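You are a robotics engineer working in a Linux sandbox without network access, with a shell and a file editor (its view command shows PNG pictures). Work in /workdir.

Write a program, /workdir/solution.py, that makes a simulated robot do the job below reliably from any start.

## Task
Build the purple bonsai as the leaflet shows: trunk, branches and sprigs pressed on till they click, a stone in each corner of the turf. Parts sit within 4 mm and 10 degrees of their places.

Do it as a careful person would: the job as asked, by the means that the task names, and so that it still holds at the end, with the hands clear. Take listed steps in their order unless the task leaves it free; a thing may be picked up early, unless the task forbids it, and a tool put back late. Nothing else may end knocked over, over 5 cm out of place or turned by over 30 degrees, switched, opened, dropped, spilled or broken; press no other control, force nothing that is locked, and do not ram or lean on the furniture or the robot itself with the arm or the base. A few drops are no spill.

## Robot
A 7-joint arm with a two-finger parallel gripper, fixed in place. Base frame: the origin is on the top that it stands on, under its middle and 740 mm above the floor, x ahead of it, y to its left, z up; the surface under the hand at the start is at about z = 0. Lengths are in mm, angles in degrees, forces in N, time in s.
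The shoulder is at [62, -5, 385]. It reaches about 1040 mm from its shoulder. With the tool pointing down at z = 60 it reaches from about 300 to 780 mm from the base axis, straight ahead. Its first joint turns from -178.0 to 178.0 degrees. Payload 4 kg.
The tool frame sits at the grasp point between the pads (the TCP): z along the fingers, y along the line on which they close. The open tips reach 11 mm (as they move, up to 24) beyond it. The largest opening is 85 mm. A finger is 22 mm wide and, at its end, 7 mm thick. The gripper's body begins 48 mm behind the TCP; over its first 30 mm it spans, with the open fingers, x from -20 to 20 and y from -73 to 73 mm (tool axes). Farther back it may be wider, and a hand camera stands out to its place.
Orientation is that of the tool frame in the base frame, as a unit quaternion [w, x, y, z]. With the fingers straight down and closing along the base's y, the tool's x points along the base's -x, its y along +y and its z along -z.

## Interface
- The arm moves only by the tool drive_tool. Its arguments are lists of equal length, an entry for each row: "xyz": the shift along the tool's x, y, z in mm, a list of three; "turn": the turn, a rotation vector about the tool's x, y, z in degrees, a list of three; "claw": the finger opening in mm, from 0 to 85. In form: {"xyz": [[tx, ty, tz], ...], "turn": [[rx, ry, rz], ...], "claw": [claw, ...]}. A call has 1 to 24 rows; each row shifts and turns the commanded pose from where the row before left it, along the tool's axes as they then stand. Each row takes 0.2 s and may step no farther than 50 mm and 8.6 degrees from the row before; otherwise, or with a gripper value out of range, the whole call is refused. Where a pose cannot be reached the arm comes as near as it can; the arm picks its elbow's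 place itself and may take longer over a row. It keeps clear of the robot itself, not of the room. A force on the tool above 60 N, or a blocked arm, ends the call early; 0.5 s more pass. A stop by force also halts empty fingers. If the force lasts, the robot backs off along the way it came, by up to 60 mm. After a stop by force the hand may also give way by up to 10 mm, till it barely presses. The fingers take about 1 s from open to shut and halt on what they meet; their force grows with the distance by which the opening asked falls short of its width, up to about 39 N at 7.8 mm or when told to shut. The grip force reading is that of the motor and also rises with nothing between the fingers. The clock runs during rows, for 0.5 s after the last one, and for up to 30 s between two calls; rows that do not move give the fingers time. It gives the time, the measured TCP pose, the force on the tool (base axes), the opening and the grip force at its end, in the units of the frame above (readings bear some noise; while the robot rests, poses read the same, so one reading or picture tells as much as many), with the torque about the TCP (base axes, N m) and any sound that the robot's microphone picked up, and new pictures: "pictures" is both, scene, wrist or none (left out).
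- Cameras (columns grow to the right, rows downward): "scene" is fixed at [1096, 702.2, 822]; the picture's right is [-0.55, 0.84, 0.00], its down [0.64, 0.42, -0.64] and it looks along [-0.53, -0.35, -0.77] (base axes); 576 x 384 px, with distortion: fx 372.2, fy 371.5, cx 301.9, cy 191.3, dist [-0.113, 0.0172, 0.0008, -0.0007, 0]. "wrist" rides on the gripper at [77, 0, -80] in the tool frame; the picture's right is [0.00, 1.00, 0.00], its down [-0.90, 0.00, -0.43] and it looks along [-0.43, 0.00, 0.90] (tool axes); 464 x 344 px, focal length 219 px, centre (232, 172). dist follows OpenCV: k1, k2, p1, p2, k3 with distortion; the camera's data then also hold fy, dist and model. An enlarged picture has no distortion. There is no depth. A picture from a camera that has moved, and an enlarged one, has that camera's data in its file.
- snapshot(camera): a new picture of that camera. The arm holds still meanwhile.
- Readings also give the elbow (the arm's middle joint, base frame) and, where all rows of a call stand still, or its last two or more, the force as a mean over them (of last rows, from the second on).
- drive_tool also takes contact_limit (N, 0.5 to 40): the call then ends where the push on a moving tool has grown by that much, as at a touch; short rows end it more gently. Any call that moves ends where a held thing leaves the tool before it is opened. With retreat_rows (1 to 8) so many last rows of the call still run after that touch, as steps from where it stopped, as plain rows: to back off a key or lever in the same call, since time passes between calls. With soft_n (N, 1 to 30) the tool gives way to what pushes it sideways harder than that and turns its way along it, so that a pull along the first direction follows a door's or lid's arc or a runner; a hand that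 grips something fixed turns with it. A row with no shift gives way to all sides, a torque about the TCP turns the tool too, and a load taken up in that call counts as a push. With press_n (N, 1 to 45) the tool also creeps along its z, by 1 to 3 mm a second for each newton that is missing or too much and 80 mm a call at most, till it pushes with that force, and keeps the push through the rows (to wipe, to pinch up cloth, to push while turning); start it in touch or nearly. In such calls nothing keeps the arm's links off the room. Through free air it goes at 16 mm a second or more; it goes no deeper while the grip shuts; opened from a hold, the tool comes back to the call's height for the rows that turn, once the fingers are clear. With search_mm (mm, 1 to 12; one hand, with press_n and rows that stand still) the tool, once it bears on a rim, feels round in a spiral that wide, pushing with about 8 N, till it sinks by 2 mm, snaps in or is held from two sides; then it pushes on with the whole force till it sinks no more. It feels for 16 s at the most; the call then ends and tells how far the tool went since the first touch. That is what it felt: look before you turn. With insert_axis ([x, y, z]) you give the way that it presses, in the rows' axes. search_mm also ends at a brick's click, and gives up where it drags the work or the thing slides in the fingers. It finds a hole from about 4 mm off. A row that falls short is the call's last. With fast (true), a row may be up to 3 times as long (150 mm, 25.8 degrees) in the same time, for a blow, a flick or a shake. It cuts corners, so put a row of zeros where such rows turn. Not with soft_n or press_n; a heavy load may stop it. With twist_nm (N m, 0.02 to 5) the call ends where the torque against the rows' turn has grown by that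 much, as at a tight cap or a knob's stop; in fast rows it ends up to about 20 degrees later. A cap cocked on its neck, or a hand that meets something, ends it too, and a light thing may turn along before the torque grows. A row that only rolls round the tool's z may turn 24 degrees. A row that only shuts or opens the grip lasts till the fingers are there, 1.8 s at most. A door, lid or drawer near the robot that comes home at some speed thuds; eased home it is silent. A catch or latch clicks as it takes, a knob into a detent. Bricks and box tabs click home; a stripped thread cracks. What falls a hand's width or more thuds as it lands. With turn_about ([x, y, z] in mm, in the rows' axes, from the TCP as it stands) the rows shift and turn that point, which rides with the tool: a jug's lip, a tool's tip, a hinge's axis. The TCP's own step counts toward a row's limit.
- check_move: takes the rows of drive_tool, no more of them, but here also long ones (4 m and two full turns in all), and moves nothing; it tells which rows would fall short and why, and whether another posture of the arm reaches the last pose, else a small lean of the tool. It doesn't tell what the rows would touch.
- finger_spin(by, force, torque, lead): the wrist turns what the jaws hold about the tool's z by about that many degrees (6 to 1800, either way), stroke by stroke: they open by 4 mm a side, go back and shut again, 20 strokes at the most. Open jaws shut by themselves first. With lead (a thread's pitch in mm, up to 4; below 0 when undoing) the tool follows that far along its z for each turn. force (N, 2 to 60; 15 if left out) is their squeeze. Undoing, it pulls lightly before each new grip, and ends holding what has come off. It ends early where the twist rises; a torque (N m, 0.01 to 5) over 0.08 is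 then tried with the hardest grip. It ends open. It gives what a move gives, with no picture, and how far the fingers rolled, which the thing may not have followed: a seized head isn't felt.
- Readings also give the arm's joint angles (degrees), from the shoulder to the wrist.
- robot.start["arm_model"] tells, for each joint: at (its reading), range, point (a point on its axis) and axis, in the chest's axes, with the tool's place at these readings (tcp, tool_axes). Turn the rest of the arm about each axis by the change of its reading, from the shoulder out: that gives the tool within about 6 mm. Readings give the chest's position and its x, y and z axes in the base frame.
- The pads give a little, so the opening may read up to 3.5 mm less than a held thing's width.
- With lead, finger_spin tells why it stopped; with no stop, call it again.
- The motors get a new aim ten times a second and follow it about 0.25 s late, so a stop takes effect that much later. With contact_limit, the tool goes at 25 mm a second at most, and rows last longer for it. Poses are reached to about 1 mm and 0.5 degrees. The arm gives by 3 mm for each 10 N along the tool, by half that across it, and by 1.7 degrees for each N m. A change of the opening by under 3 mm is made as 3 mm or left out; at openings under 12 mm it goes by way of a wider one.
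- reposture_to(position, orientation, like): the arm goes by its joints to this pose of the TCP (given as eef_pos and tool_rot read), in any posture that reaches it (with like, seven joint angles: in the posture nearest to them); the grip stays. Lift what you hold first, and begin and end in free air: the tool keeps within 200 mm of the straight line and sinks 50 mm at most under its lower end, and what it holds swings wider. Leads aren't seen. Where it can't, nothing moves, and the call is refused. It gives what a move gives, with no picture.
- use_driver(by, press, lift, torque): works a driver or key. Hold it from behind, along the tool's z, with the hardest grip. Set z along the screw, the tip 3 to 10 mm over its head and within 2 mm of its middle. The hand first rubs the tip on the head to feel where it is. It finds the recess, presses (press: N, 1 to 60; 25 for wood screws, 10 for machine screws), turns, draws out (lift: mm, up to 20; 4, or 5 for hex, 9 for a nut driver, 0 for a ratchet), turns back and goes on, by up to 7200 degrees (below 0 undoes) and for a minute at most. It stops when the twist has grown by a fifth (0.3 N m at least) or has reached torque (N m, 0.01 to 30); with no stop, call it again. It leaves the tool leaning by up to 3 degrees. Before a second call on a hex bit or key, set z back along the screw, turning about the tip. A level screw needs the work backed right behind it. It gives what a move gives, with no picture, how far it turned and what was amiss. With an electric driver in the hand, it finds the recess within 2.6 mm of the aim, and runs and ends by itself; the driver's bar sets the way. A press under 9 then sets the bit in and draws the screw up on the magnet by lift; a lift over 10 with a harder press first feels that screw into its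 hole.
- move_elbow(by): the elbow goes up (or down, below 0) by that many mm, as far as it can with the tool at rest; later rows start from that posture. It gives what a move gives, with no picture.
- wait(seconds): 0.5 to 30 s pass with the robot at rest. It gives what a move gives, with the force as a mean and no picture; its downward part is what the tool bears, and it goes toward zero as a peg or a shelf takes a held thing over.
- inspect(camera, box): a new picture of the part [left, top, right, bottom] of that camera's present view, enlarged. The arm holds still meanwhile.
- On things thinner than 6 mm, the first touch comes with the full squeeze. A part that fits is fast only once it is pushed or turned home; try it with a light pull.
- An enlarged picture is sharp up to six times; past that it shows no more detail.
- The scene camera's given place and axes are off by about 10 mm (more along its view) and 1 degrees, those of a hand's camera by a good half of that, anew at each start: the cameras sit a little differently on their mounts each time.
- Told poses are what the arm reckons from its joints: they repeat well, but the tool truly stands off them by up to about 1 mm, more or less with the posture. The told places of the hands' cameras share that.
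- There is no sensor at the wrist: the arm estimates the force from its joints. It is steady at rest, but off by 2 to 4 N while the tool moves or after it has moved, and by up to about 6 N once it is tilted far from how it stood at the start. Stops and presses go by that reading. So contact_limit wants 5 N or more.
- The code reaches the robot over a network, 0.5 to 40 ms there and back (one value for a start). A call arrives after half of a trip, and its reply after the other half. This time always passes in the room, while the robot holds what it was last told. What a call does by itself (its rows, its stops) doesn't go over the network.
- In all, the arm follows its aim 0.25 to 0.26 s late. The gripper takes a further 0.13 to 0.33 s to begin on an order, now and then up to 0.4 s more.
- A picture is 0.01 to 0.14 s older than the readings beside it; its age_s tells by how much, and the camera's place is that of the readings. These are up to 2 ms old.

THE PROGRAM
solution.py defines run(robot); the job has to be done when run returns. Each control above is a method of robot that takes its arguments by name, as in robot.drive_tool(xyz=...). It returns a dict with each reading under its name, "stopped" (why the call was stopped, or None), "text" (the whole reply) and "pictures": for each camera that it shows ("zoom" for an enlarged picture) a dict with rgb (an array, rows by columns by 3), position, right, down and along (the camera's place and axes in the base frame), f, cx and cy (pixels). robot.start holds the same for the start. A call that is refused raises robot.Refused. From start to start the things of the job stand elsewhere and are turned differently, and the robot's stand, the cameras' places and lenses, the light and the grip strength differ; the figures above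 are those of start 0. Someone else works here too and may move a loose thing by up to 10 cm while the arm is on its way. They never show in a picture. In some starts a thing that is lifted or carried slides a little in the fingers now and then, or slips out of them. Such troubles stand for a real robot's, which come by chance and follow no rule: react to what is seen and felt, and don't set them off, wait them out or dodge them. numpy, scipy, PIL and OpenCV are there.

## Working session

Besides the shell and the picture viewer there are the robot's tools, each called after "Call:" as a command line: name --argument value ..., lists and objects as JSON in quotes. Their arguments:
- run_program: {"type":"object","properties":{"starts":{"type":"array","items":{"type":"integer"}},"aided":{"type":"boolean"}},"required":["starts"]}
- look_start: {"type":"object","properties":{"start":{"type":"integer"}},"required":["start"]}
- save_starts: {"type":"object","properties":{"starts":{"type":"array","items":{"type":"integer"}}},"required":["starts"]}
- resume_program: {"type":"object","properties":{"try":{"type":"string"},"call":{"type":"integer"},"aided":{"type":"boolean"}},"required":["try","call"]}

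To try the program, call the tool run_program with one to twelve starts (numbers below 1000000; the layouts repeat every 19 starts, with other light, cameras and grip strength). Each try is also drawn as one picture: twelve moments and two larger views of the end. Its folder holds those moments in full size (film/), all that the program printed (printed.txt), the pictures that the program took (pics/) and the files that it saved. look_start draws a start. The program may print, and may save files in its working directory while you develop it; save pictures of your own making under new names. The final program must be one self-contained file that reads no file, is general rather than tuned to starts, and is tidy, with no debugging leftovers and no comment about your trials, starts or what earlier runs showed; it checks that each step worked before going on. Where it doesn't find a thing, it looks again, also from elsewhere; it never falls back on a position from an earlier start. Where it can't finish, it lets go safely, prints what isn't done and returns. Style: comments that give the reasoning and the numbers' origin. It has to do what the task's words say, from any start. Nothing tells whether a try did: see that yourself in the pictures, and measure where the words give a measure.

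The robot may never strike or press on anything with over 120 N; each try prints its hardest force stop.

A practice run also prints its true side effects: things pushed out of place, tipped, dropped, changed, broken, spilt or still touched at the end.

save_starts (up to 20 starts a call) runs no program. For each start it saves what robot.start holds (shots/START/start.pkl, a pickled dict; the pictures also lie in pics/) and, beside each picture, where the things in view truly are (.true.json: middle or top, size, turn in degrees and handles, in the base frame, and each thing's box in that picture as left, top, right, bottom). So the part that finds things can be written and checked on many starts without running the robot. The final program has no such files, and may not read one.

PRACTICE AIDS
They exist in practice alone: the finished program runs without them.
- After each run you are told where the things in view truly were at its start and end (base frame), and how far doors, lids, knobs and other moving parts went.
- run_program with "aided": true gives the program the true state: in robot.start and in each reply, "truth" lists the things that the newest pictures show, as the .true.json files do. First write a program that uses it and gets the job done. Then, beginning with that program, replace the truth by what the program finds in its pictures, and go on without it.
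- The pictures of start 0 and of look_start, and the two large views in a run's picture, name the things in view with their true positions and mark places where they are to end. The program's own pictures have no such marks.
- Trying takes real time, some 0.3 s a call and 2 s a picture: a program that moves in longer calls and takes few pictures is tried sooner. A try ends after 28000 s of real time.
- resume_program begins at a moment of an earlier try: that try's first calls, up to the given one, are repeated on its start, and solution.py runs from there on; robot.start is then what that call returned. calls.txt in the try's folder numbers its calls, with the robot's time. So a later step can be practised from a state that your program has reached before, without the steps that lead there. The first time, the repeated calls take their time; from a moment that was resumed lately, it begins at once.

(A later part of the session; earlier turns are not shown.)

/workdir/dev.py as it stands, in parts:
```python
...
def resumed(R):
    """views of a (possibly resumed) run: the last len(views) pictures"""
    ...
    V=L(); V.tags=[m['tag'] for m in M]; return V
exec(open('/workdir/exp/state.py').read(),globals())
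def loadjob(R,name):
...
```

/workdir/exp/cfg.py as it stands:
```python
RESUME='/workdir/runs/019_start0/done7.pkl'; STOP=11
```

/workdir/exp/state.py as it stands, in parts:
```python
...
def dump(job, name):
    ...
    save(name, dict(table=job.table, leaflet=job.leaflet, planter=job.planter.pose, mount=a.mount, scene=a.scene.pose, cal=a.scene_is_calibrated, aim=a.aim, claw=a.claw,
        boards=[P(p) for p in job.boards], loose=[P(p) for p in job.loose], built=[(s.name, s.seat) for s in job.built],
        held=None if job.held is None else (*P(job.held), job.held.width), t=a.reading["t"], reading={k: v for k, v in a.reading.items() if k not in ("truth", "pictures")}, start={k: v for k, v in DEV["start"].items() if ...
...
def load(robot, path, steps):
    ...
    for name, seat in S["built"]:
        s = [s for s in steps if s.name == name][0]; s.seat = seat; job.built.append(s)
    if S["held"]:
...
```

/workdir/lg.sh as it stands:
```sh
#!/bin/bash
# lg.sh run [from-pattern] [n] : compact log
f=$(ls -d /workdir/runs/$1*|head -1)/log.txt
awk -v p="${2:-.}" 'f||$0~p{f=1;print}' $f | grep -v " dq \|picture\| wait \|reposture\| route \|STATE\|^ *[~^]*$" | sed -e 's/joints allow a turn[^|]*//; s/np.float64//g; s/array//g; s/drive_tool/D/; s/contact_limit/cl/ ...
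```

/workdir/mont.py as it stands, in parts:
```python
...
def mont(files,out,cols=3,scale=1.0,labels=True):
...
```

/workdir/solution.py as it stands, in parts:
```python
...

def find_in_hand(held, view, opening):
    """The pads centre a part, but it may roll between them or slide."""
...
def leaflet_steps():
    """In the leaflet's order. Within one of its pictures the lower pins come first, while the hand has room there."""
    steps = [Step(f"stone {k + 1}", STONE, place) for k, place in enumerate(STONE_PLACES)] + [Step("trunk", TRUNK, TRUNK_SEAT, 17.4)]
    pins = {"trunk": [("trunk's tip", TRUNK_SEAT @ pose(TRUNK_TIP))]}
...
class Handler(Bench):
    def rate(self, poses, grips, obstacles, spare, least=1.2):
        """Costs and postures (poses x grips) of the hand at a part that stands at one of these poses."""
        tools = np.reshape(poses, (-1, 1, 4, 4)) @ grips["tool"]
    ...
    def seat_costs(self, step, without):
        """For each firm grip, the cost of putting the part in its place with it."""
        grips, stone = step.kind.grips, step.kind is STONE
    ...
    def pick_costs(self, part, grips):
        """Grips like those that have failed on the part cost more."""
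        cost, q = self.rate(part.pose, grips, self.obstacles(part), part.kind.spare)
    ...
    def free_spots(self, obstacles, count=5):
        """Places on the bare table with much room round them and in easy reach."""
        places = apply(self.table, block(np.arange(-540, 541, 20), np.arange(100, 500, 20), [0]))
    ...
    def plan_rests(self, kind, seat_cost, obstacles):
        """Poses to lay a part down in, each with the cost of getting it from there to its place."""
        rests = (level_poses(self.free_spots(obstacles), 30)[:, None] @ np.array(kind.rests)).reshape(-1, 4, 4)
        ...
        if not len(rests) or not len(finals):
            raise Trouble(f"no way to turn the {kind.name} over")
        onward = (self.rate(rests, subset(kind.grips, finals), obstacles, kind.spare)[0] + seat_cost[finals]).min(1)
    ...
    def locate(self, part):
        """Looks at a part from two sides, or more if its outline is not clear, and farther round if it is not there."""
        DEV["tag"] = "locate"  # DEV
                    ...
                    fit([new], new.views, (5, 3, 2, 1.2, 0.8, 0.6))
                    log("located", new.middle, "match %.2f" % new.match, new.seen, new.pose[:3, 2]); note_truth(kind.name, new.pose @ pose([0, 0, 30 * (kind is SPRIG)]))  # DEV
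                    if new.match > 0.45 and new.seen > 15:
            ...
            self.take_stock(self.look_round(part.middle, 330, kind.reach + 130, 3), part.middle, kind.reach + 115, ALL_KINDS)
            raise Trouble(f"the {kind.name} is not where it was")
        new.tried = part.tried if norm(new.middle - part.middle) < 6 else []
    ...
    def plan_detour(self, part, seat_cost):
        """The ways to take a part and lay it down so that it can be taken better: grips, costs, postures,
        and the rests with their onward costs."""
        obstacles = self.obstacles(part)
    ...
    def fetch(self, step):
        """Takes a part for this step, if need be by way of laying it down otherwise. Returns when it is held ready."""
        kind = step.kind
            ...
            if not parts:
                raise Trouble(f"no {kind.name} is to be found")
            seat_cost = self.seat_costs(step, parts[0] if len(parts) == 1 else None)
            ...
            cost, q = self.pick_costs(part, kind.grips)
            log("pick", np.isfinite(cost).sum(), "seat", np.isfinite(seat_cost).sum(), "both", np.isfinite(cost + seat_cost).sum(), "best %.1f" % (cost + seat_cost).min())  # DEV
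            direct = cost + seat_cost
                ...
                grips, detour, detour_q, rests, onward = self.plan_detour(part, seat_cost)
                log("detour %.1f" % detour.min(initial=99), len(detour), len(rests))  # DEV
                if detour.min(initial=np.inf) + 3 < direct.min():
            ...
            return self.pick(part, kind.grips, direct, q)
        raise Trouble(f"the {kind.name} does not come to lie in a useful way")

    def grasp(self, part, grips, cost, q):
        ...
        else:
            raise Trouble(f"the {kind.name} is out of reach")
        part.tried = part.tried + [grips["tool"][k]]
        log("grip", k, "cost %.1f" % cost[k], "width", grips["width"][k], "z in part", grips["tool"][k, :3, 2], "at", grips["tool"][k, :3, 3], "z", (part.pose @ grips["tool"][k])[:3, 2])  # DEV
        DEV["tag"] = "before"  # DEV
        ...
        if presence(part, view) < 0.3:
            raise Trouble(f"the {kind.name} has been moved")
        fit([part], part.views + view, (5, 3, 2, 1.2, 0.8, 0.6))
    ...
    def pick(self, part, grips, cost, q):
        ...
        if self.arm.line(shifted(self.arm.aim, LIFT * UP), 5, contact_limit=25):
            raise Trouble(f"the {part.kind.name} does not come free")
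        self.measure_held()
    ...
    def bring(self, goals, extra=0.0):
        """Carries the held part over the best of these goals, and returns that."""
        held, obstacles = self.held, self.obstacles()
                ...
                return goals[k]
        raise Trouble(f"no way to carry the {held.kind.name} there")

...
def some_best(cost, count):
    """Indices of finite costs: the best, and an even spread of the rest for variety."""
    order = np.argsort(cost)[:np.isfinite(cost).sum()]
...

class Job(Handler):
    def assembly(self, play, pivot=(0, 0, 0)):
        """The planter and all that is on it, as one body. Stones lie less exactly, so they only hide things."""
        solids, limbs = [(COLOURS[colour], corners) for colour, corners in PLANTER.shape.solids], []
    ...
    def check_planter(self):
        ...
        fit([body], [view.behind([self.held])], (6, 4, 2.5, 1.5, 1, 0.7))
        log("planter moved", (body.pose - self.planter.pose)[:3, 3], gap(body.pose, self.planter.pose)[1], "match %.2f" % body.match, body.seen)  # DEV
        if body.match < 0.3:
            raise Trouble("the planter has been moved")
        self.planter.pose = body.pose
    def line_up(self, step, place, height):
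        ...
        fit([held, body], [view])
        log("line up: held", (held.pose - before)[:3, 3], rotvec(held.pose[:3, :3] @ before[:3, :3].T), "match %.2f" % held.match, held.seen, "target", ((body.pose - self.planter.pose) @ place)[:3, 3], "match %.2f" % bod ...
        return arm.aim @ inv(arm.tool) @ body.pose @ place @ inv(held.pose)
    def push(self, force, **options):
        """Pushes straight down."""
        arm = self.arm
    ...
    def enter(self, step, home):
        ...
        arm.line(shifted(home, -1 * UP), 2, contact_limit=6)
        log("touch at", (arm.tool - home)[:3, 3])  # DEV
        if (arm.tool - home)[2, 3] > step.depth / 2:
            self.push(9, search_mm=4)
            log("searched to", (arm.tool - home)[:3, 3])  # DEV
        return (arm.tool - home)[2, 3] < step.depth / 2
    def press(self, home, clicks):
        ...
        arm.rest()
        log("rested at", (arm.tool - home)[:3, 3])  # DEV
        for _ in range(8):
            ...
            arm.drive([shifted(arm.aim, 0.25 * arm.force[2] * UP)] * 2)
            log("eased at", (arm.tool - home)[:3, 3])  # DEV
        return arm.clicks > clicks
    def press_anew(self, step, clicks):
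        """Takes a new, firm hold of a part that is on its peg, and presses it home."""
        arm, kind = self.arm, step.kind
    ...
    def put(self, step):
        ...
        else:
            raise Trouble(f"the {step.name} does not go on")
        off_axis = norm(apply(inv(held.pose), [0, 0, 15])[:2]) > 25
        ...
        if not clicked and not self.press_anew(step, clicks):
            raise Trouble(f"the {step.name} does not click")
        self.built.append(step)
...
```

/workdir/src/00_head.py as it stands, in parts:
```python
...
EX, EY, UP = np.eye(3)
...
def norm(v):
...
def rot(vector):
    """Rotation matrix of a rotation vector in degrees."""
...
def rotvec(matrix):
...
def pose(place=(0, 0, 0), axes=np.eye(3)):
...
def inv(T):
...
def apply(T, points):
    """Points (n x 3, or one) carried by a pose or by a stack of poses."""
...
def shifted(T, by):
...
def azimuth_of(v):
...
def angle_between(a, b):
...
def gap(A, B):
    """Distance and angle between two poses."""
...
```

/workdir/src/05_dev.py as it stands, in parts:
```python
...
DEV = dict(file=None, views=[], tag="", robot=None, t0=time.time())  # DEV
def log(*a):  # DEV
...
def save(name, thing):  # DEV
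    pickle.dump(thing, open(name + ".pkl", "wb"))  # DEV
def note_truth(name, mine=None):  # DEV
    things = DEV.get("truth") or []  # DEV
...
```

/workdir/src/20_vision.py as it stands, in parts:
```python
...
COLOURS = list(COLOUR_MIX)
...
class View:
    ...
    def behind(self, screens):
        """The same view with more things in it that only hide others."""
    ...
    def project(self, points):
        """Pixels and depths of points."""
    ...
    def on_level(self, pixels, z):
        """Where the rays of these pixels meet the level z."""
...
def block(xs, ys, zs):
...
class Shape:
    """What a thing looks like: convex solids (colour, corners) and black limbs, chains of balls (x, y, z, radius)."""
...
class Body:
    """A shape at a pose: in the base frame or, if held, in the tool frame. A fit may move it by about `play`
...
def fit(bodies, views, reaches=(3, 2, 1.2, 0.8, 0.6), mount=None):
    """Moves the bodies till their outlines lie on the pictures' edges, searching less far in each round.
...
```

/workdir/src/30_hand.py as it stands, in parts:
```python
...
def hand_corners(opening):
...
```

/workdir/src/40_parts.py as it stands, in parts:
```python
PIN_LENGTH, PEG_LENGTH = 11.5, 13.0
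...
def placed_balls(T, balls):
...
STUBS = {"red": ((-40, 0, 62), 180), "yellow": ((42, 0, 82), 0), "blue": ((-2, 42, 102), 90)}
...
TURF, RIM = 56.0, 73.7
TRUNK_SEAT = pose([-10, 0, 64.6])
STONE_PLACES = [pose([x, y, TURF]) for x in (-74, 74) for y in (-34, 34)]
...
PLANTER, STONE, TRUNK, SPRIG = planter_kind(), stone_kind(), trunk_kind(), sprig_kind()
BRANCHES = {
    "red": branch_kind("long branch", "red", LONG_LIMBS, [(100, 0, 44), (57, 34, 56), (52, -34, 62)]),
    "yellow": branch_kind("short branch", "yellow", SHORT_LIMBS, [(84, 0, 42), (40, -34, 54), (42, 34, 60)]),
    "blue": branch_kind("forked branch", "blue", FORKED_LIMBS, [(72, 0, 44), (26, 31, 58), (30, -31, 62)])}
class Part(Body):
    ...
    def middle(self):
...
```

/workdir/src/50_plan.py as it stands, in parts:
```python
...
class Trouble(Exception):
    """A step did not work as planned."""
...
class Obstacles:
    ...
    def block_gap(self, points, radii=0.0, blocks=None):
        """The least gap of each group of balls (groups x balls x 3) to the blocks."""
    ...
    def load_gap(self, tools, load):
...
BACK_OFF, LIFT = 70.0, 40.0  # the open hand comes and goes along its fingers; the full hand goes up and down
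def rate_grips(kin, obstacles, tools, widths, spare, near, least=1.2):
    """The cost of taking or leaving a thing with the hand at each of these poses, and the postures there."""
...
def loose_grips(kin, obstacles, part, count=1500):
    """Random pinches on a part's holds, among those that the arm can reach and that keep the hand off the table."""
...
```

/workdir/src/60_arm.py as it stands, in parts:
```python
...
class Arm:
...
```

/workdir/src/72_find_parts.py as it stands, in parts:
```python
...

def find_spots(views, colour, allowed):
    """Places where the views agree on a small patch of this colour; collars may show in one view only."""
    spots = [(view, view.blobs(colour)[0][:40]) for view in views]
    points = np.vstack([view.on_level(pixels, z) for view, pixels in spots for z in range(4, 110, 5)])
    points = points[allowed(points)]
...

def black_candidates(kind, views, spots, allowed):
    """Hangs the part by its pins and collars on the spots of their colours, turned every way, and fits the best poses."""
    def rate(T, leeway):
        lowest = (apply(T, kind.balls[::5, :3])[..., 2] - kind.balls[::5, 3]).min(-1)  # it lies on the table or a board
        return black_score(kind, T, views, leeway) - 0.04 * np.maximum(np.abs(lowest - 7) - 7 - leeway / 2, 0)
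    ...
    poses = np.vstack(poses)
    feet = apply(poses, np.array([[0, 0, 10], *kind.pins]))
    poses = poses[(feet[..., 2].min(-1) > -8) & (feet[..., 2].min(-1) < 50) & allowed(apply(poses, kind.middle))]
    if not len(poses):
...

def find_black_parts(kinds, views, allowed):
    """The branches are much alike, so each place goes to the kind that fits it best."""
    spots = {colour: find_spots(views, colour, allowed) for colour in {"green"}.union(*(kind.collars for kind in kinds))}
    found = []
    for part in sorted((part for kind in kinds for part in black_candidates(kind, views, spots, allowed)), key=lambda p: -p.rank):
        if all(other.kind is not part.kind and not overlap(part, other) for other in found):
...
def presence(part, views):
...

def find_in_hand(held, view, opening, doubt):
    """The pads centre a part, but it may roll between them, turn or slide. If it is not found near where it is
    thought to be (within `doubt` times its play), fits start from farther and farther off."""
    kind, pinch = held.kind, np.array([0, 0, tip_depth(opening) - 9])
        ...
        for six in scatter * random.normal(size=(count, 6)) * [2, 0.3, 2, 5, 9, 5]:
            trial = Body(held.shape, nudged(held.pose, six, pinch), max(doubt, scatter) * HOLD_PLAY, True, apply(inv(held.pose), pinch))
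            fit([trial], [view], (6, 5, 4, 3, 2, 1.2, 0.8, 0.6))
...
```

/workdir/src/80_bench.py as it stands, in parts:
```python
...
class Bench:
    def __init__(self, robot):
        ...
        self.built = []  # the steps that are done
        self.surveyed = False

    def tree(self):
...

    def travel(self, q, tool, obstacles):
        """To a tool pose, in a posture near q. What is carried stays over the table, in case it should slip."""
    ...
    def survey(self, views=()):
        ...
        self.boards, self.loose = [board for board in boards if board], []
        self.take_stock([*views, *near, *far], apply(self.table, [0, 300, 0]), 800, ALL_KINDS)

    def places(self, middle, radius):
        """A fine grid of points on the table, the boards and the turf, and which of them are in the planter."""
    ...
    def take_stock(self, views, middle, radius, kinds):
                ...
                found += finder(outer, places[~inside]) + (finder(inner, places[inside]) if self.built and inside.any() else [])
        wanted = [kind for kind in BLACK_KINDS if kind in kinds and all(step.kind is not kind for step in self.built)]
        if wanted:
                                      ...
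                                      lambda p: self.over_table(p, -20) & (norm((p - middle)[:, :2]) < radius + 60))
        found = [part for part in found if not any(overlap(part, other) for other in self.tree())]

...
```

```bash
cd /workdir && cat > src/85_hold.py <<'E'
# ---------------------------------------------------------------- taking, holding and laying down

EASE = 5  # how much wider than a part the fingers open to leave it


class Step:
    """One part's place on the planter or on its mate, and how far the peg or pin there goes into it."""

    def __init__(self, name, kind, place, depth=0.0, mate=None):
        self.name, self.kind, self.place, self.depth, self.mate = name, kind, place, depth, mate
        self.measured = None  # where the part is seen to sit: the pegs leave it about 3 degrees of play
        self.turns = level_poses([0, 0, 0], 15 if kind is SPRIG else 360)  # a sprig is round
        if kind is STONE:  # a finger just fits between it and the rim if it sits 1.6 mm farther from that side
            self.turns = pose(-1.6 * np.sign(place[:3, 3]) * [EX, EY])

    @property
    def seat(self):
        """The part's pose in the planter's frame."""
        if self.measured is not None:
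            return self.measured
        return self.place if self.mate is None else self.mate.seat @ self.place


def leaflet_steps():
    """In the leaflet's order. Within one of its pictures the lower pins come first, while the hand has room there."""
    trunk = Step("trunk", TRUNK, TRUNK_SEAT, 17.4)
    branches = {colour: Step(BRANCHES[colour].name, BRANCHES[colour], pose(top, rot(azimuth * UP)), PEG_LENGTH, trunk)
                for colour, (top, azimuth) in STUBS.items()}
    steps = [*(Step(f"stone {k + 1}", STONE, place) for k, place in enumerate(STONE_PLACES)), trunk, *branches.values()]
    for mates in ((trunk, branches["blue"]), [branches["red"]], [branches["yellow"]]):
        sprigs = [Step(f"sprig {k + 1} on the {mate.name}", SPRIG, pose(pin), PIN_LENGTH, mate)
                  for mate in mates for k, pin in enumerate(mate.kind.pins)]
        steps += sorted(sprigs, key=lambda step: step.seat[2, 3])
    return steps


class Handler(Bench):
    def rate(self, poses, grips, obstacles, spare, least=1.2):
        """Costs and postures (poses x grips) of the hand at a part that stands at one of these poses."""
        tools = np.reshape(poses, (-1, 1, 4, 4)) @ grips["tool"]
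        widths = np.broadcast_to(grips["width"], tools.shape[:2])
        cost, q = rate_grips(self.kin, obstacles, tools.reshape(-1, 4, 4), widths.ravel(), spare, self.arm.joints, least)
        return cost.reshape(tools.shape[:2]), q.reshape(*tools.shape[:2], 7)

    def seat_costs(self, step, without):
        """For each firm grip, the cost of putting the part in its place with it."""
        grips, stone = step.kind.grips, step.kind is STONE
        seats = self.planter.pose @ step.seat @ (step.turns if stone else np.eye(4))
        cost = self.rate(seats, grips, self.obstacles(without), EASE, 0 if stone else 1.2)[0].min(0)
        if step.kind is SPRIG:  # grips that differ only by a turn about the stem serve alike
            family = np.unique(grips["tool"][:, 2].round(2) + 0.0, axis=0, return_inverse=True)[1].ravel()
            cost = np.array([cost[family == k].min() for k in range(family.max() + 1)])[family]
        return cost + grips["cost"]

    def pick_costs(self, part, grips):
        """Grips like those that have failed on the part cost more."""
        cost, q = self.rate(part.pose, grips, self.obstacles(part), part.kind.spare)
        for tool in part.tried:
            cost[0] += 4 * (norm(grips["tool"][:, :3, 3] - tool[:3, 3]) < 12) * (angle_between(grips["tool"][:, :3, 1], tool[:3, 1]) < 20)
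        return cost[0], q[0]

    def free_spots(self, obstacles, count=5):
        """Places on the bare table with much room round them and in easy reach."""
        places = apply(self.table, block(np.arange(-540, 541, 20), np.arange(100, 500, 20), [0]))
        room = cKDTree(obstacles.balls[obstacles.balls[:, 2] < 250, :2]).query(places[:, :2])[0]
        merit = np.minimum(room, 130) - 0.3 * np.maximum(np.abs(norm(places - self.kin.shoulder * [1, 1, 0]) - 560) - 120, 0)
        merit[obstacles.block_gap((places + 12 * UP)[:, None]) < 10] = -np.inf
        return [T[:3, 3] for T in distinct(pose(places[np.argsort(-merit)]), count, 55, 0)]

    def spread_out(self, kind, rests, obstacles):
        """These ways for a part to lie, turned every way on the free spots."""
        rests = (level_poses(self.free_spots(obstacles), 30)[:, None] @ np.array(rests)).reshape(-1, 4, 4)
        return rests[obstacles.load_gap(shifted(rests, 9 * UP), kind.balls) > 6]

    def plan_rests(self, kind, seat_cost, obstacles):
        """Poses to lay a part down in, each with the cost of getting it from there to its place."""
        rests, finals = self.spread_out(kind, kind.rests, obstacles), some_best(seat_cost, 60)
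        if not len(rests) or not len(finals):
            raise Trouble(f"no way to turn the {kind.name} over")
        onward = (self.rate(rests, subset(kind.grips, finals), obstacles, kind.spare)[0] + seat_cost[finals]).min(1)
        return rests, np.minimum(onward, 25)  # a poor rest may still lead to a better one

    def locate(self, part):
        """Looks at a part from two sides, or more if its outline is not clear, and farther round if it is not there."""
        DEV["tag"] = "locate"  # DEV
        kind, views, new = part.kind, [], None
        for elevations in ((88, 70, 55, 42), (88, 70, 55, 42), (55, 42, 30), (70, 55, 42)):
            self.vantage(part.middle, 230, views, elevations, steep=kind is STONE and not views)
            views.append(self.arm.look(part.middle, kind.reach + 55))
            if len(views) > 1:
                found = [p for p in self.take_stock(views, part.middle, kind.reach + 40, {SPRIG, STONE, kind}) if p.kind is kind]
                new = min(found, key=lambda p: norm(p.middle - part.middle), default=None)
                if new is not None:
                    fit([new], new.views, (5, 3, 2, 1.2, 0.8, 0.6))
                    log("located match %.2f" % new.match, new.seen); note_truth(new)  # DEV
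                    if new.match > 0.45 and new.seen > 15:
                        break
                elif len(views) > 2:
                    break
        if new is None:
            self.loose = [other for other in self.loose if other is not part]
            self.search(part.middle, kind.reach + 115)
            raise Trouble(f"the {kind.name} is not where it was")
        new.tried = part.tried if norm(new.middle - part.middle) < 6 else []
        new.failures = part.failures
        return new

    def search(self, middle, radius):
        DEV["tag"] = "search"  # DEV
        self.take_stock(self.look_round(middle, 350, radius + 15, 3), middle, radius, ALL_KINDS)

    def plan_detour(self, part, seat_cost):
        """The ways to take a part and lay it down so that it can be taken better: grips, costs, postures,
        and the rests with their onward costs."""
        obstacles = self.obstacles(part)
        rests, onward = self.plan_rests(part.kind, seat_cost, obstacles)
        loose = loose_grips(self.kin, obstacles, part)
        grips = {key: np.concatenate([part.kind.grips[key], loose[key]]) for key in loose}
        cost, q = self.pick_costs(part, grips)
        picks, best = some_best(cost + grips["cost"], 80), some_best(onward, 80)
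        grips, cost, q = subset(grips, picks), cost[picks], q[picks]
        if len(picks):
            cost += grips["cost"] + (self.rate(rests[best], grips, obstacles, EASE)[0] + onward[best, None]).min(0)
        return grips, cost, q, rests, onward

    def choose(self, step):
        """The loose part that is easiest to bring to this step's place, and what each grip costs there."""
        kind = step.kind
        parts = [part for part in self.loose if part.kind is kind]
        if not parts:
            self.stale = True
            raise Trouble(f"no {kind.name} is to be found")
        parts = [part for part in parts if self.in_planter(part.middle) and part.failures < 3][:1] or parts  # those are in the way
        seat_cost = self.seat_costs(step, parts[0] if len(parts) == 1 else None)
        costs = [self.pick_costs(part, kind.grips)[0] for part in parts]
        ranks = [min((cost + seat_cost).min(), cost.min() + 20, 60) + 4 * part.failures for cost, part in zip(costs, parts)]
        log("ranks", np.array(ranks))  # DEV
        return parts[np.argmin(ranks)], seat_cost

    def fetch(self, step):
        """Takes a part for this step, if need be by way of laying it down otherwise. Returns when it is held ready."""
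        kind = step.kind
        for _ in range(4):
            part, seat_cost = self.choose(step)
            part = self.locate(part)
            part.failures += 1  # this stays on its record only if it is left lying
            cost, q = self.pick_costs(part, kind.grips)
            log("pick", np.isfinite(cost).sum(), "seat", np.isfinite(seat_cost).sum(), "both", np.isfinite(cost + seat_cost).sum(), "best %.1f" % (cost + seat_cost).min())  # DEV
            direct = cost + seat_cost
            if direct.min() > 9:
                grips, detour, detour_q, rests, onward = self.plan_detour(part, seat_cost)
                log("detour %.1f" % detour.min(initial=99), len(detour), len(rests))  # DEV
                if detour.min(initial=np.inf) + 3 < direct.min():
                    self.pick(part, grips, detour, detour_q)
                    self.lay_down(rests, onward)
                    continue
            return self.pick(part, kind.grips, direct, q)
        raise Trouble(f"the {kind.name} does not come to lie in a useful way")

    def grasp(self, part, grips, cost, q):
        """Shuts the fingers on a loose part with the cheapest grip that the arm can get to."""
        arm, kind = self.arm, part.kind
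        for k in np.argsort(cost)[:8]:
            if np.isfinite(cost[k]):
                arm.grip(grips["width"][k] + kind.spare)
                if self.travel(q[k], part.pose @ grips["tool"][k] @ pose([0, 0, -BACK_OFF]), self.obstacles()):
                    break
        else:
            raise Trouble(f"the {kind.name} is out of reach")
        grip, width = grips["tool"][k], grips["width"][k]
        part.tried = part.tried + [grip]
        log("grip", k, "cost %.1f" % cost[k], "width", width, "z in part", grip[:3, 2], "at", grip[:3, 3], "z", (part.pose @ grip)[:3, 2])  # DEV
        DEV["tag"] = "before"  # DEV
        view = self.screened([arm.look(part.middle, kind.reach + 12)], pot=part.middle[2] < TURF)
        before = part.pose  # DEV
        if presence(part, view) < 0.3:
            raise Trouble(f"the {kind.name} has been moved")
        fit([part], part.views + view, (5, 3, 2, 1.2, 0.8, 0.6))
        log("sharpened %.1f %.1f" % gap(before, part.pose), "match %.2f" % part.match, part.seen); note_truth(part)  # DEV
        at = part.pose @ grip
        at = shifted(at, max(2.0 - apply(at, hand_corners(width))[:, 2].min(), 0) * UP)
        arm.glide(at @ pose([0, 0, -38]), 15)
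        if not arm.line(at, 5, contact_limit=7) or gap(arm.tool, at)[0] < 2.5:
            arm.grip(0)
            arm.rest()
            # The pads read up to 3.5 mm under a part's width, limbs are knotty, a crown gives and a stone may turn.
            if max(width - (14 if kind in (SPRIG, STONE) else 7), 3) < arm.opening < width + 7:
                self.loose.remove(part)
                self.held = Part(kind, inv(arm.tool) @ part.pose, HOLD_PLAY)
                self.held.held, self.held.width = True, self.width_held(kind)
                return
        arm.grip(width + kind.spare)
        arm.line(arm.aim @ pose([0, 0, -BACK_OFF]), 12)
        raise Trouble(f"the fingers did not get round the {kind.name}")

    def width_held(self, kind):
        """In steps of 3 mm, so that the few shapes of the hand can be kept. A crown springs back to 42 mm."""
        return max(3 * np.ceil(self.arm.opening / 3), 42 * (kind is SPRIG and self.arm.opening > 20))

    def pick(self, part, grips, cost, q):
        arm = self.arm
        self.grasp(part, grips, cost, q)
        at = arm.aim
        if arm.line(shifted(at, LIFT * UP), 5, contact_limit=25) and self.holding():
            arm.line(at, 3, contact_limit=8)
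            self.loose.append(part)
            self.let_go()
            raise Trouble(f"the {part.kind.name} does not come free")
        self.measure_held()

    def holding(self):
        """Fingers that are told to shut end at 0 if nothing is between them."""
        self.arm.rest()
        return self.held is not None and self.arm.opening > 2.5

    def measure_held(self):
        """Finds out how the part sits in the fingers now."""
        arm, held = self.arm, self.held
        if not self.holding():
            raise Trouble(f"the {held.kind.name} has slipped out of the fingers")
        DEV["tag"] = "held"  # DEV
        view = arm.look(apply(arm.tool, held.middle), held.kind.reach + 12)
        before = held.pose  # DEV
        found = find_in_hand(held, view, arm.opening)
        held.width = self.width_held(held.kind)
        log("in hand", (held.pose - before)[:3, 3], rotvec(held.pose[:3, :3] @ before[:3, :3].T), "match %.2f" % held.match, held.seen); note_truth(held, arm.tool)  # DEV
        if not found:
            raise Trouble(f"the {held.kind.name} is not to be made out in the fingers")

    def bring(self, goals, extra=0.0):
        """Carries the held part over the best of these goals, and returns that."""
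        held, obstacles = self.held, self.obstacles()
        tools = goals @ inv(held.pose)
        cost, q = rate_grips(self.kin, obstacles, tools, np.full(len(tools), held.width), EASE, self.arm.joints, -1.5)
        cost += extra
        log("bring", np.sort(cost)[:4])  # DEV
        for k in np.argsort(cost)[:6]:
            if np.isfinite(cost[k]) and self.travel(q[k], shifted(tools[k], LIFT * UP), obstacles):
                return goals[k]
        raise Trouble(f"no way to carry the {held.kind.name} there")

    def let_go(self):
        arm = self.arm
        arm.grip(self.held.width + EASE)
        self.held = None
        arm.line(arm.aim @ pose([0, 0, -BACK_OFF]), 10)

    def lay_down(self, rests=(), onward=()):
        """Lays the held part down in one of these poses. Failing that, it is set down as it hangs in the fingers."""
        arm, held, kind = self.arm, self.held, self.held.kind
        hanging = pose(axes=arm.tool[:3, :3] @ held.pose[:3, :3])
        balls = placed_balls(hanging, kind.balls)
        hanging = shifted(hanging, -np.r_[apply(hanging, kind.middle)[:2], np.min(balls[:, 2] - balls[:, 3])])
        anyhow = self.spread_out(kind, [hanging, *kind.rests], self.obstacles())
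        rest = self.bring(np.array([*rests, *anyhow]), np.r_[onward, np.full(len(anyhow), 30)])
        at = rest @ inv(held.pose)
        arm.line(shifted(at, -3 * UP), 4, contact_limit=5)
        if not self.holding():
            raise Trouble(f"the {kind.name} has slipped out of the fingers")
        log("laid down at", (arm.tool - at)[:3, 3], rest[:3, 3], rest[:3, 2])  # DEV
        self.loose.append(Part(kind, rest))
        self.let_go()

    def recover(self):
        """After a mishap: lays down what is still held, or looks for what has dropped."""
        if self.holding():
            self.lay_down()
        elif self.held is not None:
            fallen, self.held = apply(self.arm.tool, self.held.middle), None
            self.arm.grip(30)
            self.search(fallen * [1, 1, 0] + 25 * UP, 200)


def subset(grips, rows):
    return {key: column[rows] for key, column in grips.items()}


def some_best(cost, count):
    """Indices of finite costs: the best, and an even spread of the rest for variety."""
    order = np.argsort(cost)[:np.isfinite(cost).sum()]
    rest = order[count // 2:]
    return np.r_[order[:count // 2], rest[::max(2 * len(rest) // count, 1)]].astype(int)


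E
cat > src/90_job.py <<'E'
# ---------------------------------------------------------------- building

class Job(Handler):
    def assembly(self, play, pivot=(0, 0, 0)):
        """The planter and all that is on it, as one body. Stones lie less exactly, so they only hide things."""
        solids, limbs = [(COLOURS[colour], corners) for colour, corners in PLANTER.shape.solids], []
        for step in self.built:
            shape = step.kind.shape
            solids += [("hidden" if step.kind is STONE else COLOURS[colour], apply(step.seat, corners)) for colour, corners in shape.solids]
            limbs += [placed_balls(step.seat, limb) for limb in shape.limbs]
        return Body(Shape(solids, limbs), self.planter.pose, play, pivot=pivot)

    def check_planter(self):
        """Measures the planter anew from where the hand is, which also takes out the arm's error in this posture."""
        DEV["tag"] = "planter"  # DEV
        view = self.arm.look(apply(self.planter.pose, [0, 0, 90]), 140)
        body = self.assembly((3, 3, 0.3, 0.05, 0.05, 1.5))
        fit([body], [view.behind([self.held])], (6, 4, 2.5, 1.5, 1, 0.7))
        log("planter moved", (body.pose - self.planter.pose)[:3, 3], "%.1f" % gap(body.pose, self.planter.pose)[1], "match %.2f" % body.match, body.seen)  # DEV
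        if body.match < 0.3:
            self.stale = True
            raise Trouble("the planter has been moved")
        self.planter.pose = body.pose

    def line_up(self, step, place):
        """Brings the held part 8 mm over its peg, and measures both in one picture. Returns the tool pose at which
        the part is home."""
        arm, held, height = self.arm, self.held, step.depth + 8
        arm.glide(shifted(self.planter.pose @ place @ inv(held.pose), height * UP), 8)
        DEV["tag"] = "lineup"  # DEV
        view = arm.look(apply(self.planter.pose @ place, [0, 0, height]), {SPRIG: 30, STONE: 45}.get(step.kind, 60))
        body = self.assembly((1.5, 1.5, 0.4, 0.2, 0.2, 0.5), place[:3, 3])
        before = held.pose  # DEV
        held.play = 0.6 * HOLD_PLAY
        fit([held, body], [view], (4, 3, 2, 1.2, 0.8, 0.6))
        log("line up: held", (held.pose - before)[:3, 3], rotvec(held.pose[:3, :3] @ before[:3, :3].T), "match %.2f" % held.match, held.seen, "target", ((body.pose - self.planter.pose) @ place)[:3, 3], "match %.2f" % body.match, body.seen); note_truth(held, arm.tool)  # DEV
        target = body.pose if body.match > 0.3 else self.planter.pose
        return arm.aim @ inv(arm.tool) @ target @ place @ inv(held.pose)

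    def push(self, force, **options):
        """Pushes straight down."""
        arm = self.arm
        return arm.drive([arm.aim] * 4, press_n=force, insert_axis=(-arm.aim[2, :3]).tolist(), **options)

    def enter(self, step, home):
        """Lowers the held part over its peg, feeling round if it bears on the peg's end. Tells whether it is on:
        a part that sinks past its place has missed."""
        arm = self.arm
        arm.glide(shifted(home, (step.depth + 4) * UP), 3)
        arm.line(shifted(home, -5 * UP), 2, contact_limit=6)
        log("touch at", (arm.tool - home)[:3, 3])  # DEV
        if (arm.tool - home)[2, 3] > step.depth / 2:
            self.push(9, search_mm=4)
            log("searched to", (arm.tool - home)[:3, 3])  # DEV
        return -4 < (arm.tool - home)[2, 3] < step.depth / 2

    def press(self, home, clicks):
        """Presses harder and harder till a new click is heard, and takes the load off again."""
        arm = self.arm
        for force in (8, 12, 16, 21, 27, 35, 45):
            if arm.clicks > clicks or (arm.tool - home)[2, 3] < -8:
                break
            self.push(force)
            log("pressed", force, "to", (arm.tool - home)[:3, 3])  # DEV
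        arm.rest()
        log("rested at", (arm.tool - home)[:3, 3], arm.force)  # DEV
        for _ in range(8):
            if arm.force[2] < 4:
                break
            arm.drive([shifted(arm.aim, 0.25 * arm.force[2] * UP)] * 2)
            log("eased at", (arm.tool - home)[:3, 3], arm.force)  # DEV
        return arm.clicks > clicks

    def press_anew(self, step, clicks):
        """Takes a new, firm hold of a part that is on its peg, and presses it home."""
        part = Part(step.kind, self.planter.pose @ step.seat, (1, 1, 2, 2, 2, 2))
        grips = subset(step.kind.grips, on_axis(step.kind.grips["tool"]))
        cost, q = self.pick_costs(part, grips)
        self.loose.append(part)
        self.grasp(part, grips, cost + grips["cost"], q)
        clicked = self.press(self.arm.tool, clicks)
        self.let_go()
        if not clicked:
            self.loose.append(part)
            raise Trouble(f"the {step.name} does not click")

    def put(self, step):
        arm, held = self.arm, self.held
        for _ in range(2):  # a part that has slid in the fingers on the way wants another pose of the hand
            before = held.pose
            place = inv(self.planter.pose) @ self.bring(self.planter.pose @ step.seat @ step.turns)
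            self.measure_held()
            if np.all(np.less(gap(before, held.pose), (4, 6))):
                break
        self.check_planter()
        clicks = arm.clicks
        for _ in range(3):
            home = self.line_up(step, place)
            if step.kind is STONE:
                arm.glide(shifted(home, 4 * UP), 3)
                arm.line(shifted(home, -4 * UP), 2, contact_limit=5)
                return self.let_go()
            if self.enter(step, home) or arm.clicks > clicks:
                break
            arm.line(shifted(arm.aim, (home[2, 3] + step.depth + 12 - arm.aim[2, 3]) * UP), 4)
            self.measure_held()
        else:
            arm.line(shifted(arm.aim, 20 * UP), 8)
            raise Trouble(f"the {step.name} does not go on")
        clicked = on_axis(inv(held.pose)) and self.press(home, clicks) or arm.clicks > clicks
        self.let_go()
        if not clicked:
            self.press_anew(step, clicks)

    def check(self, step):
        """Looks at a part in its place. A stone is measured against the rim; the others have clicked, and their
        poses are taken for the parts that go on them."""
        DEV["tag"] = "after"  # DEV
        kind, at = step.kind, self.planter.pose @ step.seat
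        part = Part(kind, at, (3, 3, 0.3, 0.5, 0.5, 8) if kind is STONE else (0.6, 0.6, 0.6, 0.7, 0.7, 2))
        part.pivot, base = np.zeros(3), self.assembly((1.5, 1.5, 0.3, 0.05, 0.05, 0.7))
        self.loose.append(part)
        if kind is SPRIG:
            part.views = self.screened([self.arm.look(part.middle, kind.reach + 20)], pot=False)
            fine = presence(part, part.views) > 0.3
        else:
            views = self.look_round(part.middle, 250, kind.reach + 55, 2, from_above=kind is STONE)
            fit([part, base], views, (5, 4, 3, 2, 1.2, 0.8, 0.6))
            seen = inv(base.pose) @ part.pose
            fine = part.match > 0.3 and np.all(np.less(gap(seen, step.seat), (3.2, 7)))
            log("check", (seen - step.seat)[:3, 3], rotvec(seen[:3, :3] @ step.seat[:3, :3].T), "match %.2f %.2f" % (part.match, base.match), "base", (base.pose - self.planter.pose)[:3, 3])  # DEV
            step.measured = seen if fine else None
        note_truth(part)  # DEV
        if not fine and kind in (STONE, SPRIG):
            raise Trouble(f"the {step.name} is not in its place")
        self.loose.remove(part)
        self.built.append(step)

    def do(self, step, tries=7):
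        for _ in range(tries):
            try:
                self.recover()
                if self.stale or len(self.loose) + len(self.built) < PART_COUNT > self.counted - 1:
                    self.survey()
                self.fetch(step)
                dump(self, "held%d" % len(self.built))  # DEV
                self.put(step)
                return self.check(step)
            except Trouble as trouble:
                log("TROUBLE", trouble)  # DEV
                last = trouble
        raise last


def on_axis(tools):
    """Whether grips (in the part's frame) pinch it over its socket, where a press does not tilt it."""
    return norm(apply(tools, [0, 0, 15])[..., :2]) < 22


E
python - <<'E'
import re
p='/workdir/src/05_dev.py'; s=open(p).read()
s=s[:s.index('def note_truth')]+'''def note_truth(part, tool=np.eye(4)):  # DEV
    things = DEV.get("truth") or []  # DEV
    things = things["things"] if isinstance(things, dict) else things  # DEV
    T = tool @ part.pose  # DEV
    centre = {"sprig": (0, 0, 30), "stone": (0, 0, 10), "trunk": (1, 17, 89), "long branch": (48, -1, 37), "short branch": (39.5, 0, 36), "forked branch": (34, 0, 37)}[part.kind.name]  # DEV
    mine = apply(T, centre)  # DEV
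    near = [t for t in things if part.kind.name in t["name"]]  # DEV
    if near: t = min(near, key=lambda t: norm(t["centre"] - mine)); log("   truth", t["centre"], t["yaw"], t["tilt"], "err", mine - t["centre"], "az %.0f tilt %.0f" % (azimuth_of(T[:3, 0]), angle_between(T[:3, 2], UP)))  # DEV
'''
open(p,'w').write(s)
p='/workdir/src/72_find_parts.py'; s=open(p).read()
s=s.replace('def find_in_hand(held, view, opening, doubt):','def find_in_hand(held, view, opening):').replace('''If it is not found near where it is
    thought to be (within `doubt` times its play), fits''','''If it is not found near where it is
    thought to be, fits''').replace('max(doubt, scatter)','max(1, scatter)')
open(p,'w').write(s)
p='/workdir/src/80_bench.py'; s=open(p).read()
s=s.replace('''        self.surveyed = False
''','''        self.surveyed, self.stale, self.counted = False, False, 0
''')
s=s.replace('''    def travel(self, q''','''    def in_planter(self, point):
        return np.all(np.abs(apply(inv(self.planter.pose), point)[:2]) < [110, 65])

    def travel(self, q''')
s=s.replace('''800, ALL_KINDS)
''','''800, ALL_KINDS)
        self.stale, self.counted = False, len(self.loose) + len(self.built)
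''')
open(p,'w').write(s)
p='/workdir/src/90_job.py'; s=open(p).read()
s=s.replace("len(self.loose) + len(self.built) < PART_COUNT > self.counted - 1:","len(self.loose) + len(self.built) < min(self.counted, PART_COUNT):")
s=s.replace('''class Job(Handler):''','''PART_COUNT = 18


class Job(Handler):''')
open(p,'w').write(s)
p='/workdir/exp/state.py'; s=open(p).read()
s=s.replace("built=[(s.name, s.seat) for s in job.built]","built=[(s.name, s.measured) for s in job.built], counted=job.counted, new=1")
s=s.replace('''        s = [s for s in steps if s.name == name][0]; s.seat = seat; job.built.append(s)''','''        s = [s for s in steps if s.name == name][0]; s.measured = seat if "new" in S else None; job.built.append(s)
    job.counted = S.get("counted", 18)''')
open(p,'w').write(s)
E
cat > exp/e6.py <<'E'
def run(robot):
    import traceback
    DEV["robot"] = robot; DEV["start"] = robot.start
    steps = leaflet_steps(); job = load(robot, RESUME, steps) if RESUME else Job(robot)
    try:
        if not RESUME:
            job.survey(job.calibrate()); dump(job, "bench")
        for k, step in enumerate(steps):
            if step in job.built: continue
            if k > STOP: break
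            log("=====", step.name)
            if job.held is not None:
                job.put(step); job.check(step)
            else:
                job.do(step, 3)
            dump(job, "done%d" % k)
    except Exception as e:
        print("trouble at", len(job.built), repr(e)); log(traceback.format_exc())
    save("views", DEV["views"])
E
sed 's/^    try:/    job.built.pop(); job.stale = True\n    try:/' exp/e6.py > exp/e8.py; MAIN=exp/e8.py ./prep.py 019 done7 12
```

```text
2247 solution.py
019_start0 call 423 t 726.5 [['423', '726.5', 's', 'inspect'], ['424', '729.5', 's', 'reposture_to']]
```

Call:
resume_program --try "019_start0" --call 423 --aided true

```text
start 0: the program ran to its end; ended at 874 s after 78 calls; force stops 0; side effects: none; picture: runs/021_start0/film.png
truly, at the start (base frame, mm): tree planter middle [520.0, 240.0, 41.0], turned 180.0 degrees; marble stone middle [475.0, 112.0, 10.0], turned 51.0 degrees; marble stone middle [510.0, 390.0, 10.0], turned -35.0 degrees; marble stone middle [563.0, 132.0, 10.0], turned 49.0 degrees; marble stone middle [377.0, 359.0, 10.0], turned -33.0 degrees; wrapped trunk middle [884.0, 372.0, 45.0], turned -109.0 degrees; long branch middle [885.0, 226.0, 50.0], turned -174.0 degrees; short branch middle [598.0, 395.0, 26.0], turned -100.0 degrees; forked branch middle [732.0, 135.0, 23.0], turned 127.0 degrees; round sprig middle [43.0, 350.0, 21.0], turned 30.0 degrees; round sprig middle [343.0, 189.0, 21.0], turned 171.0 degrees; round sprig middle [76.0, 444.0, 21.0], turned -176.0 degrees; round sprig middle [358.0, 291.0, 21.0], turned -80.0 degrees; round sprig middle [220.0, 317.0, 44.0], turned 180.0 degrees; round sprig middle [379.0, 436.0, 21.0], turned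 -139.0 degrees; round sprig middle [263.0, 455.0, 21.0], turned 144.0 degrees
truly, at the end (base frame, mm): tree planter middle [520.0, 240.0, 41.0], turned 180.0 degrees; marble stone middle [592.0, 208.0, 66.0], turned 177.0 degrees; marble stone middle [444.0, 272.0, 66.0], turned 178.0 degrees; marble stone middle [446.0, 207.0, 66.0], turned 175.0 degrees; marble stone middle [593.0, 273.0, 66.0], turned -180.0 degrees; wrapped trunk middle [529.0, 223.0, 153.0], turned 178.0 degrees; long branch middle [618.0, 239.0, 163.0], turned -180.0 degrees; short branch middle [448.0, 240.0, 182.0], turned -179.0 degrees; forked branch middle [693.0, 60.0, 24.0], turned 172.0 degrees; round sprig middle [43.0, 350.0, 21.0], turned 30.0 degrees; round sprig middle [343.0, 189.0, 21.0], turned 171.0 degrees; round sprig middle [76.0, 444.0, 21.0], turned -176.0 degrees; round sprig middle [358.0, 291.0, 21.0], turned -80.0 degrees; round sprig middle [220.0, 317.0, 44.0], turned 180.0 degrees; round sprig middle [379.0, 436.0, 21.0], turned -139.0 degrees; round sprig middle [263.0, 455.0, 21.0], turned 144.0 degrees
trouble at 7 Trouble('no forked branch is to be found')
```

```bash
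cd /workdir && W=230 ./lg.sh 021 . 400 | grep -v "D {} ->\|D {'cl'" | cut -c1-230 | head -130
```

```text
 0 ===== forked branch
 24 leaflet match 0.9292682926829269 [ 0.2 -0.7 0. ]
 26 sprig board [216.4 281. ] score 0.75
 28 branch board [865.8 216.5] score 1.28
 37 forked branch [((0.82), (0.14), ([543., 229., 33.])), ((0.85), (0.2), ([554., 230., 41.])), ((0.81), (0.17), ([556., 242., 44.])), ((0.82), (0.16), ([550., 231., 40.]))]
 37 stock [('sprig', 360, 292, 21, 90), ('sprig', 339, 186, 21, 90), ('sprig', 379, 435, 21, 90), ('sprig', 272, 99, 21, 90), ('sprig', 216, 319, 41, 0), ('sprig', 263, 212, 35, 90), ('sprig', 40, 355, 21, 90), ('sprig', 258, 455,
 37 TROUBLE no forked branch is to be found
 74 leaflet match 0.9762796504369539 [-0.1 1. 0. ]
 75 sprig board [217.6 281. ] score 0.70
 77 branch board [865.7 217.3] score 1.30
 87 forked branch [((0.71), (0.21), ([527., 258., 53.])), ((0.79), (0.28), ([531., 241., 33.])), ((0.74), (0.25), ([515., 250., 49.])), ((0.7), (0.21), ([528., 252., 40.]))]
 87 stock [('sprig', 360, 292, 21, 90), ('sprig', 341, 187, 21, 90), ('sprig', 258, 455, 21, 90), ('sprig', 216, 319, 41, 0), ('sprig', 73, 444, 21, 90), ('sprig', 39, 356, 21, 90), ('sprig', 263, 212, 35, 90), ('sprig', 380, 435,
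 87 TROUBLE no forked branch is to be found
 117 leaflet match 0.9690140845070423 [ 0. -1.1 0. ]
 119 sprig board [217.8 281.5] score 0.57
 121 branch board [865.9 219.8] score 1.16
 131 forked branch [((0.87), (0.19), ([562., 240., 39.])), ((0.9), (0.19), ([553., 233., 37.])), ((0.88), (0.19), ([559., 241., 38.])), ((0.9), (0.19), ([545., 234., 34.]))]
 131 stock [('sprig', 259, 455, 21, 90), ('sprig', 340, 187, 21, 90), ('sprig', 359, 293, 21, 90), ('sprig', 380, 434, 21, 90), ('sprig', 271, 101, 21, 90), ('sprig', 216, 320, 41, 0), ('sprig', 40, 354, 21, 90), ('sprig', 264, 21
 131 TROUBLE no forked branch is to be found
 131 Traceback (most recent call last):
 File "solution.py", line 2243, in run
 job.do(step, 3)
 File "solution.py", line 2193, in do
 raise last
 File "solution.py", line 2186, in do
 self.fetch(step)
 File "solution.py", line 1898, in fetch
 part, seat_cost = self.choose(step)
 File "solution.py", line 1886, in choose
 raise Trouble(f"no {kind.name} is to be found")
<run_path>.Trouble: no forked branch is to be found
```

```bash
cd /workdir && cat > tmp/u4.py <<'E'
from dev import *
job,steps=loadjob('019','done7'); job.built.pop(); V=resumed('021'); print(V.tags[:10])
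W=[V[k] for k in (1,2,3,5,6,7,8,10)]
ims=[]
for v in W:
    im=v.rgb[...,::-1].astype(np.uint8).copy(); u=v.project(np.array([693,60,24.]))[0]; cv2.circle(im,tuple(u.astype(int).tolist()),25,(0,0,255)); ims.append(cv2.resize(im,(464,344)))
mont(ims,'tmp/a.png',4,.75)
inner=job.screened(W,pot=False)
allowed=lambda p: job.over_table(p,-20)
for c in ('green','blue'): print(c,np.array(find_spots(inner,c,allowed)))
E
python tmp/u4.py
```

```text
['near', 'near', 'near', 'scene', 'scene', 'far', 'far', 'far', 'scene', 'scene']
green [[540.7  233.76  34.  ]
 [548.42 213.52  19.  ]
 [485.54 236.28  74.  ]
 [524.95 201.02  59.  ]
 [610.51 283.98  59.  ]
 [558.66 186.78  54.  ]
 [575.17 232.19   9.  ]
 [653.26  66.23   9.  ]
 [487.65 246.4   19.  ]
 [580.54 254.42  64.  ]
 [583.7  296.39  74.  ]
 [446.48 289.2   54.  ]
 [528.71 184.4   59.  ]
 [497.68 250.68  64.  ]]
blue [[724.13  96.57  14.  ]]
```

View /workdir/tmp/a.png

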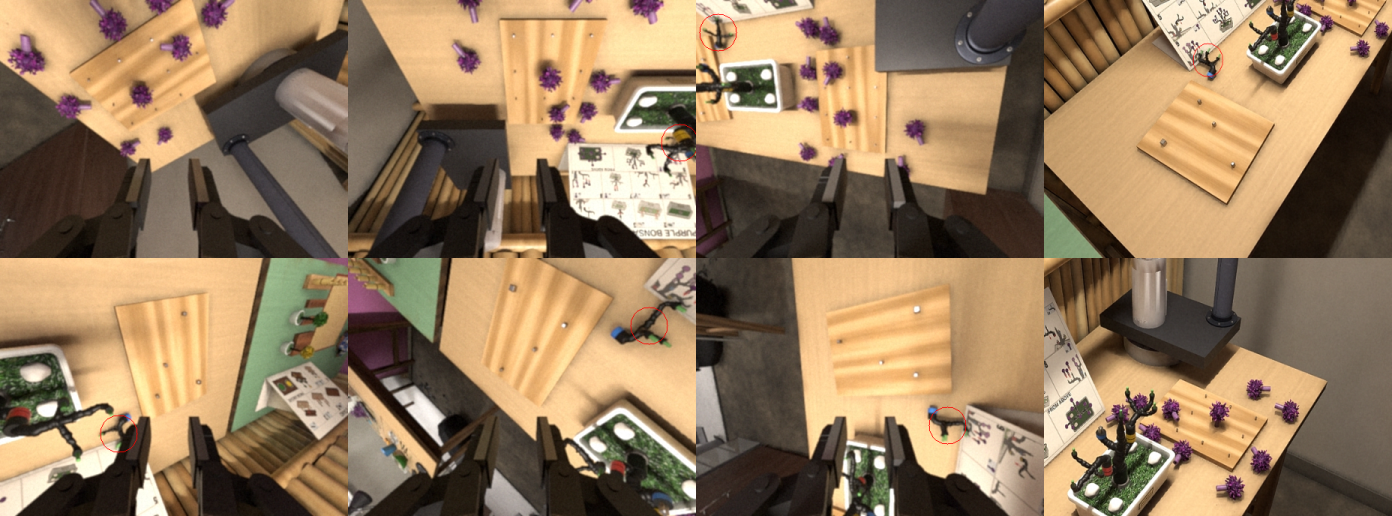

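```bash
cd /workdir && python - <<'E'
p='src/80_bench.py'; s=open(p).read()
old=s[s.index('        wanted = [kind for kind in BLACK_KINDS'):s.index('        found = [part for part in found if not any(overlap')]
new='''        for some, level in [(outer, 0)] + [(inner, TURF)] * bool(self.built and inside.any()):  # the turf is dark and green too
            wanted = [kind for kind in BLACK_KINDS if kind in kinds and all(part.kind is not kind for part in self.built + found)]
            found += find_black_parts(wanted, some, level, lambda p: self.over_table(p, -20) & (norm((p - middle)[:, :2]) < radius + 60)
                                      & (self.in_planter(p, 40) | (level == 0))) if wanted else []
'''
s=s.replace(old,new)
s=s.replace('''    def in_planter(self, point):
        return np.all(np.abs(apply(inv(self.planter.pose), point)[:2]) < [110, 65])
''','''    def in_planter(self, points, margin=0):
        return np.all(np.abs(apply(inv(self.planter.pose), points)[..., :2]) - margin < [110, 65], -1)
''')
open(p,'w').write(s)
p='src/72_find_parts.py'; s=open(p).read()
s=s.replace('def find_spots(views, colour, allowed):','def find_spots(views, colour, level, allowed):')
s=s.replace('view.on_level(pixels, z) for view','view.on_level(pixels, level + z) for view')
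s=s.replace('def black_candidates(kind, views, spots, allowed):','def black_candidates(kind, views, spots, level, allowed):')
s=s.replace('''- kind.balls[::5, 3]).min(-1)  # it lies on the table or a board''','''- kind.balls[::5, 3]).min(-1) - level  # it lies there or on a board''')
s=s.replace('''    feet = apply(poses, np.array([[0, 0, 10], *kind.pins]))
    poses = poses[(feet[..., 2].min(-1) > -8) & (feet[..., 2].min(-1) < 50) & allowed''','''    lowest = apply(poses, np.array([[0, 0, 10], *kind.pins]))[..., 2].min(-1) - level
    poses = poses[(lowest > -8) & (lowest < 50) & allowed''')
s=s.replace('def find_black_parts(kinds, views, allowed):','def find_black_parts(kinds, views, level, allowed):')
s=s.replace('find_spots(views, colour, allowed) for colour','find_spots(views, colour, level, allowed) for colour').replace('black_candidates(kind, views, spots, allowed))','black_candidates(kind, views, spots, level, allowed))')
open(p,'w').write(s)
E
cat >> tmp/u4.py <<'E'
F=job.take_stock(W,apply(job.table,[0,300,0]),800,ALL_KINDS); print([(p.kind.name[:5],p.middle.round(),round(p.match,2)) for p in F if p.kind is not SPRIG],len(F))
E
sed -i '/find_spots/d' tmp/u4.py; python tmp/u4.py;  MAIN=exp/e8.py ./prep.py 019 done7 12
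```

```text
['near', 'near', 'near', 'scene', 'scene', 'far', 'far', 'far', 'scene', 'scene']
[('forke', array([691.,  62.,  23.]), np.float64(0.79))] 11
2247 solution.py
019_start0 call 423 t 726.5 [['423', '726.5', 's', 'inspect'], ['424', '729.5', 's', 'reposture_to']]
```

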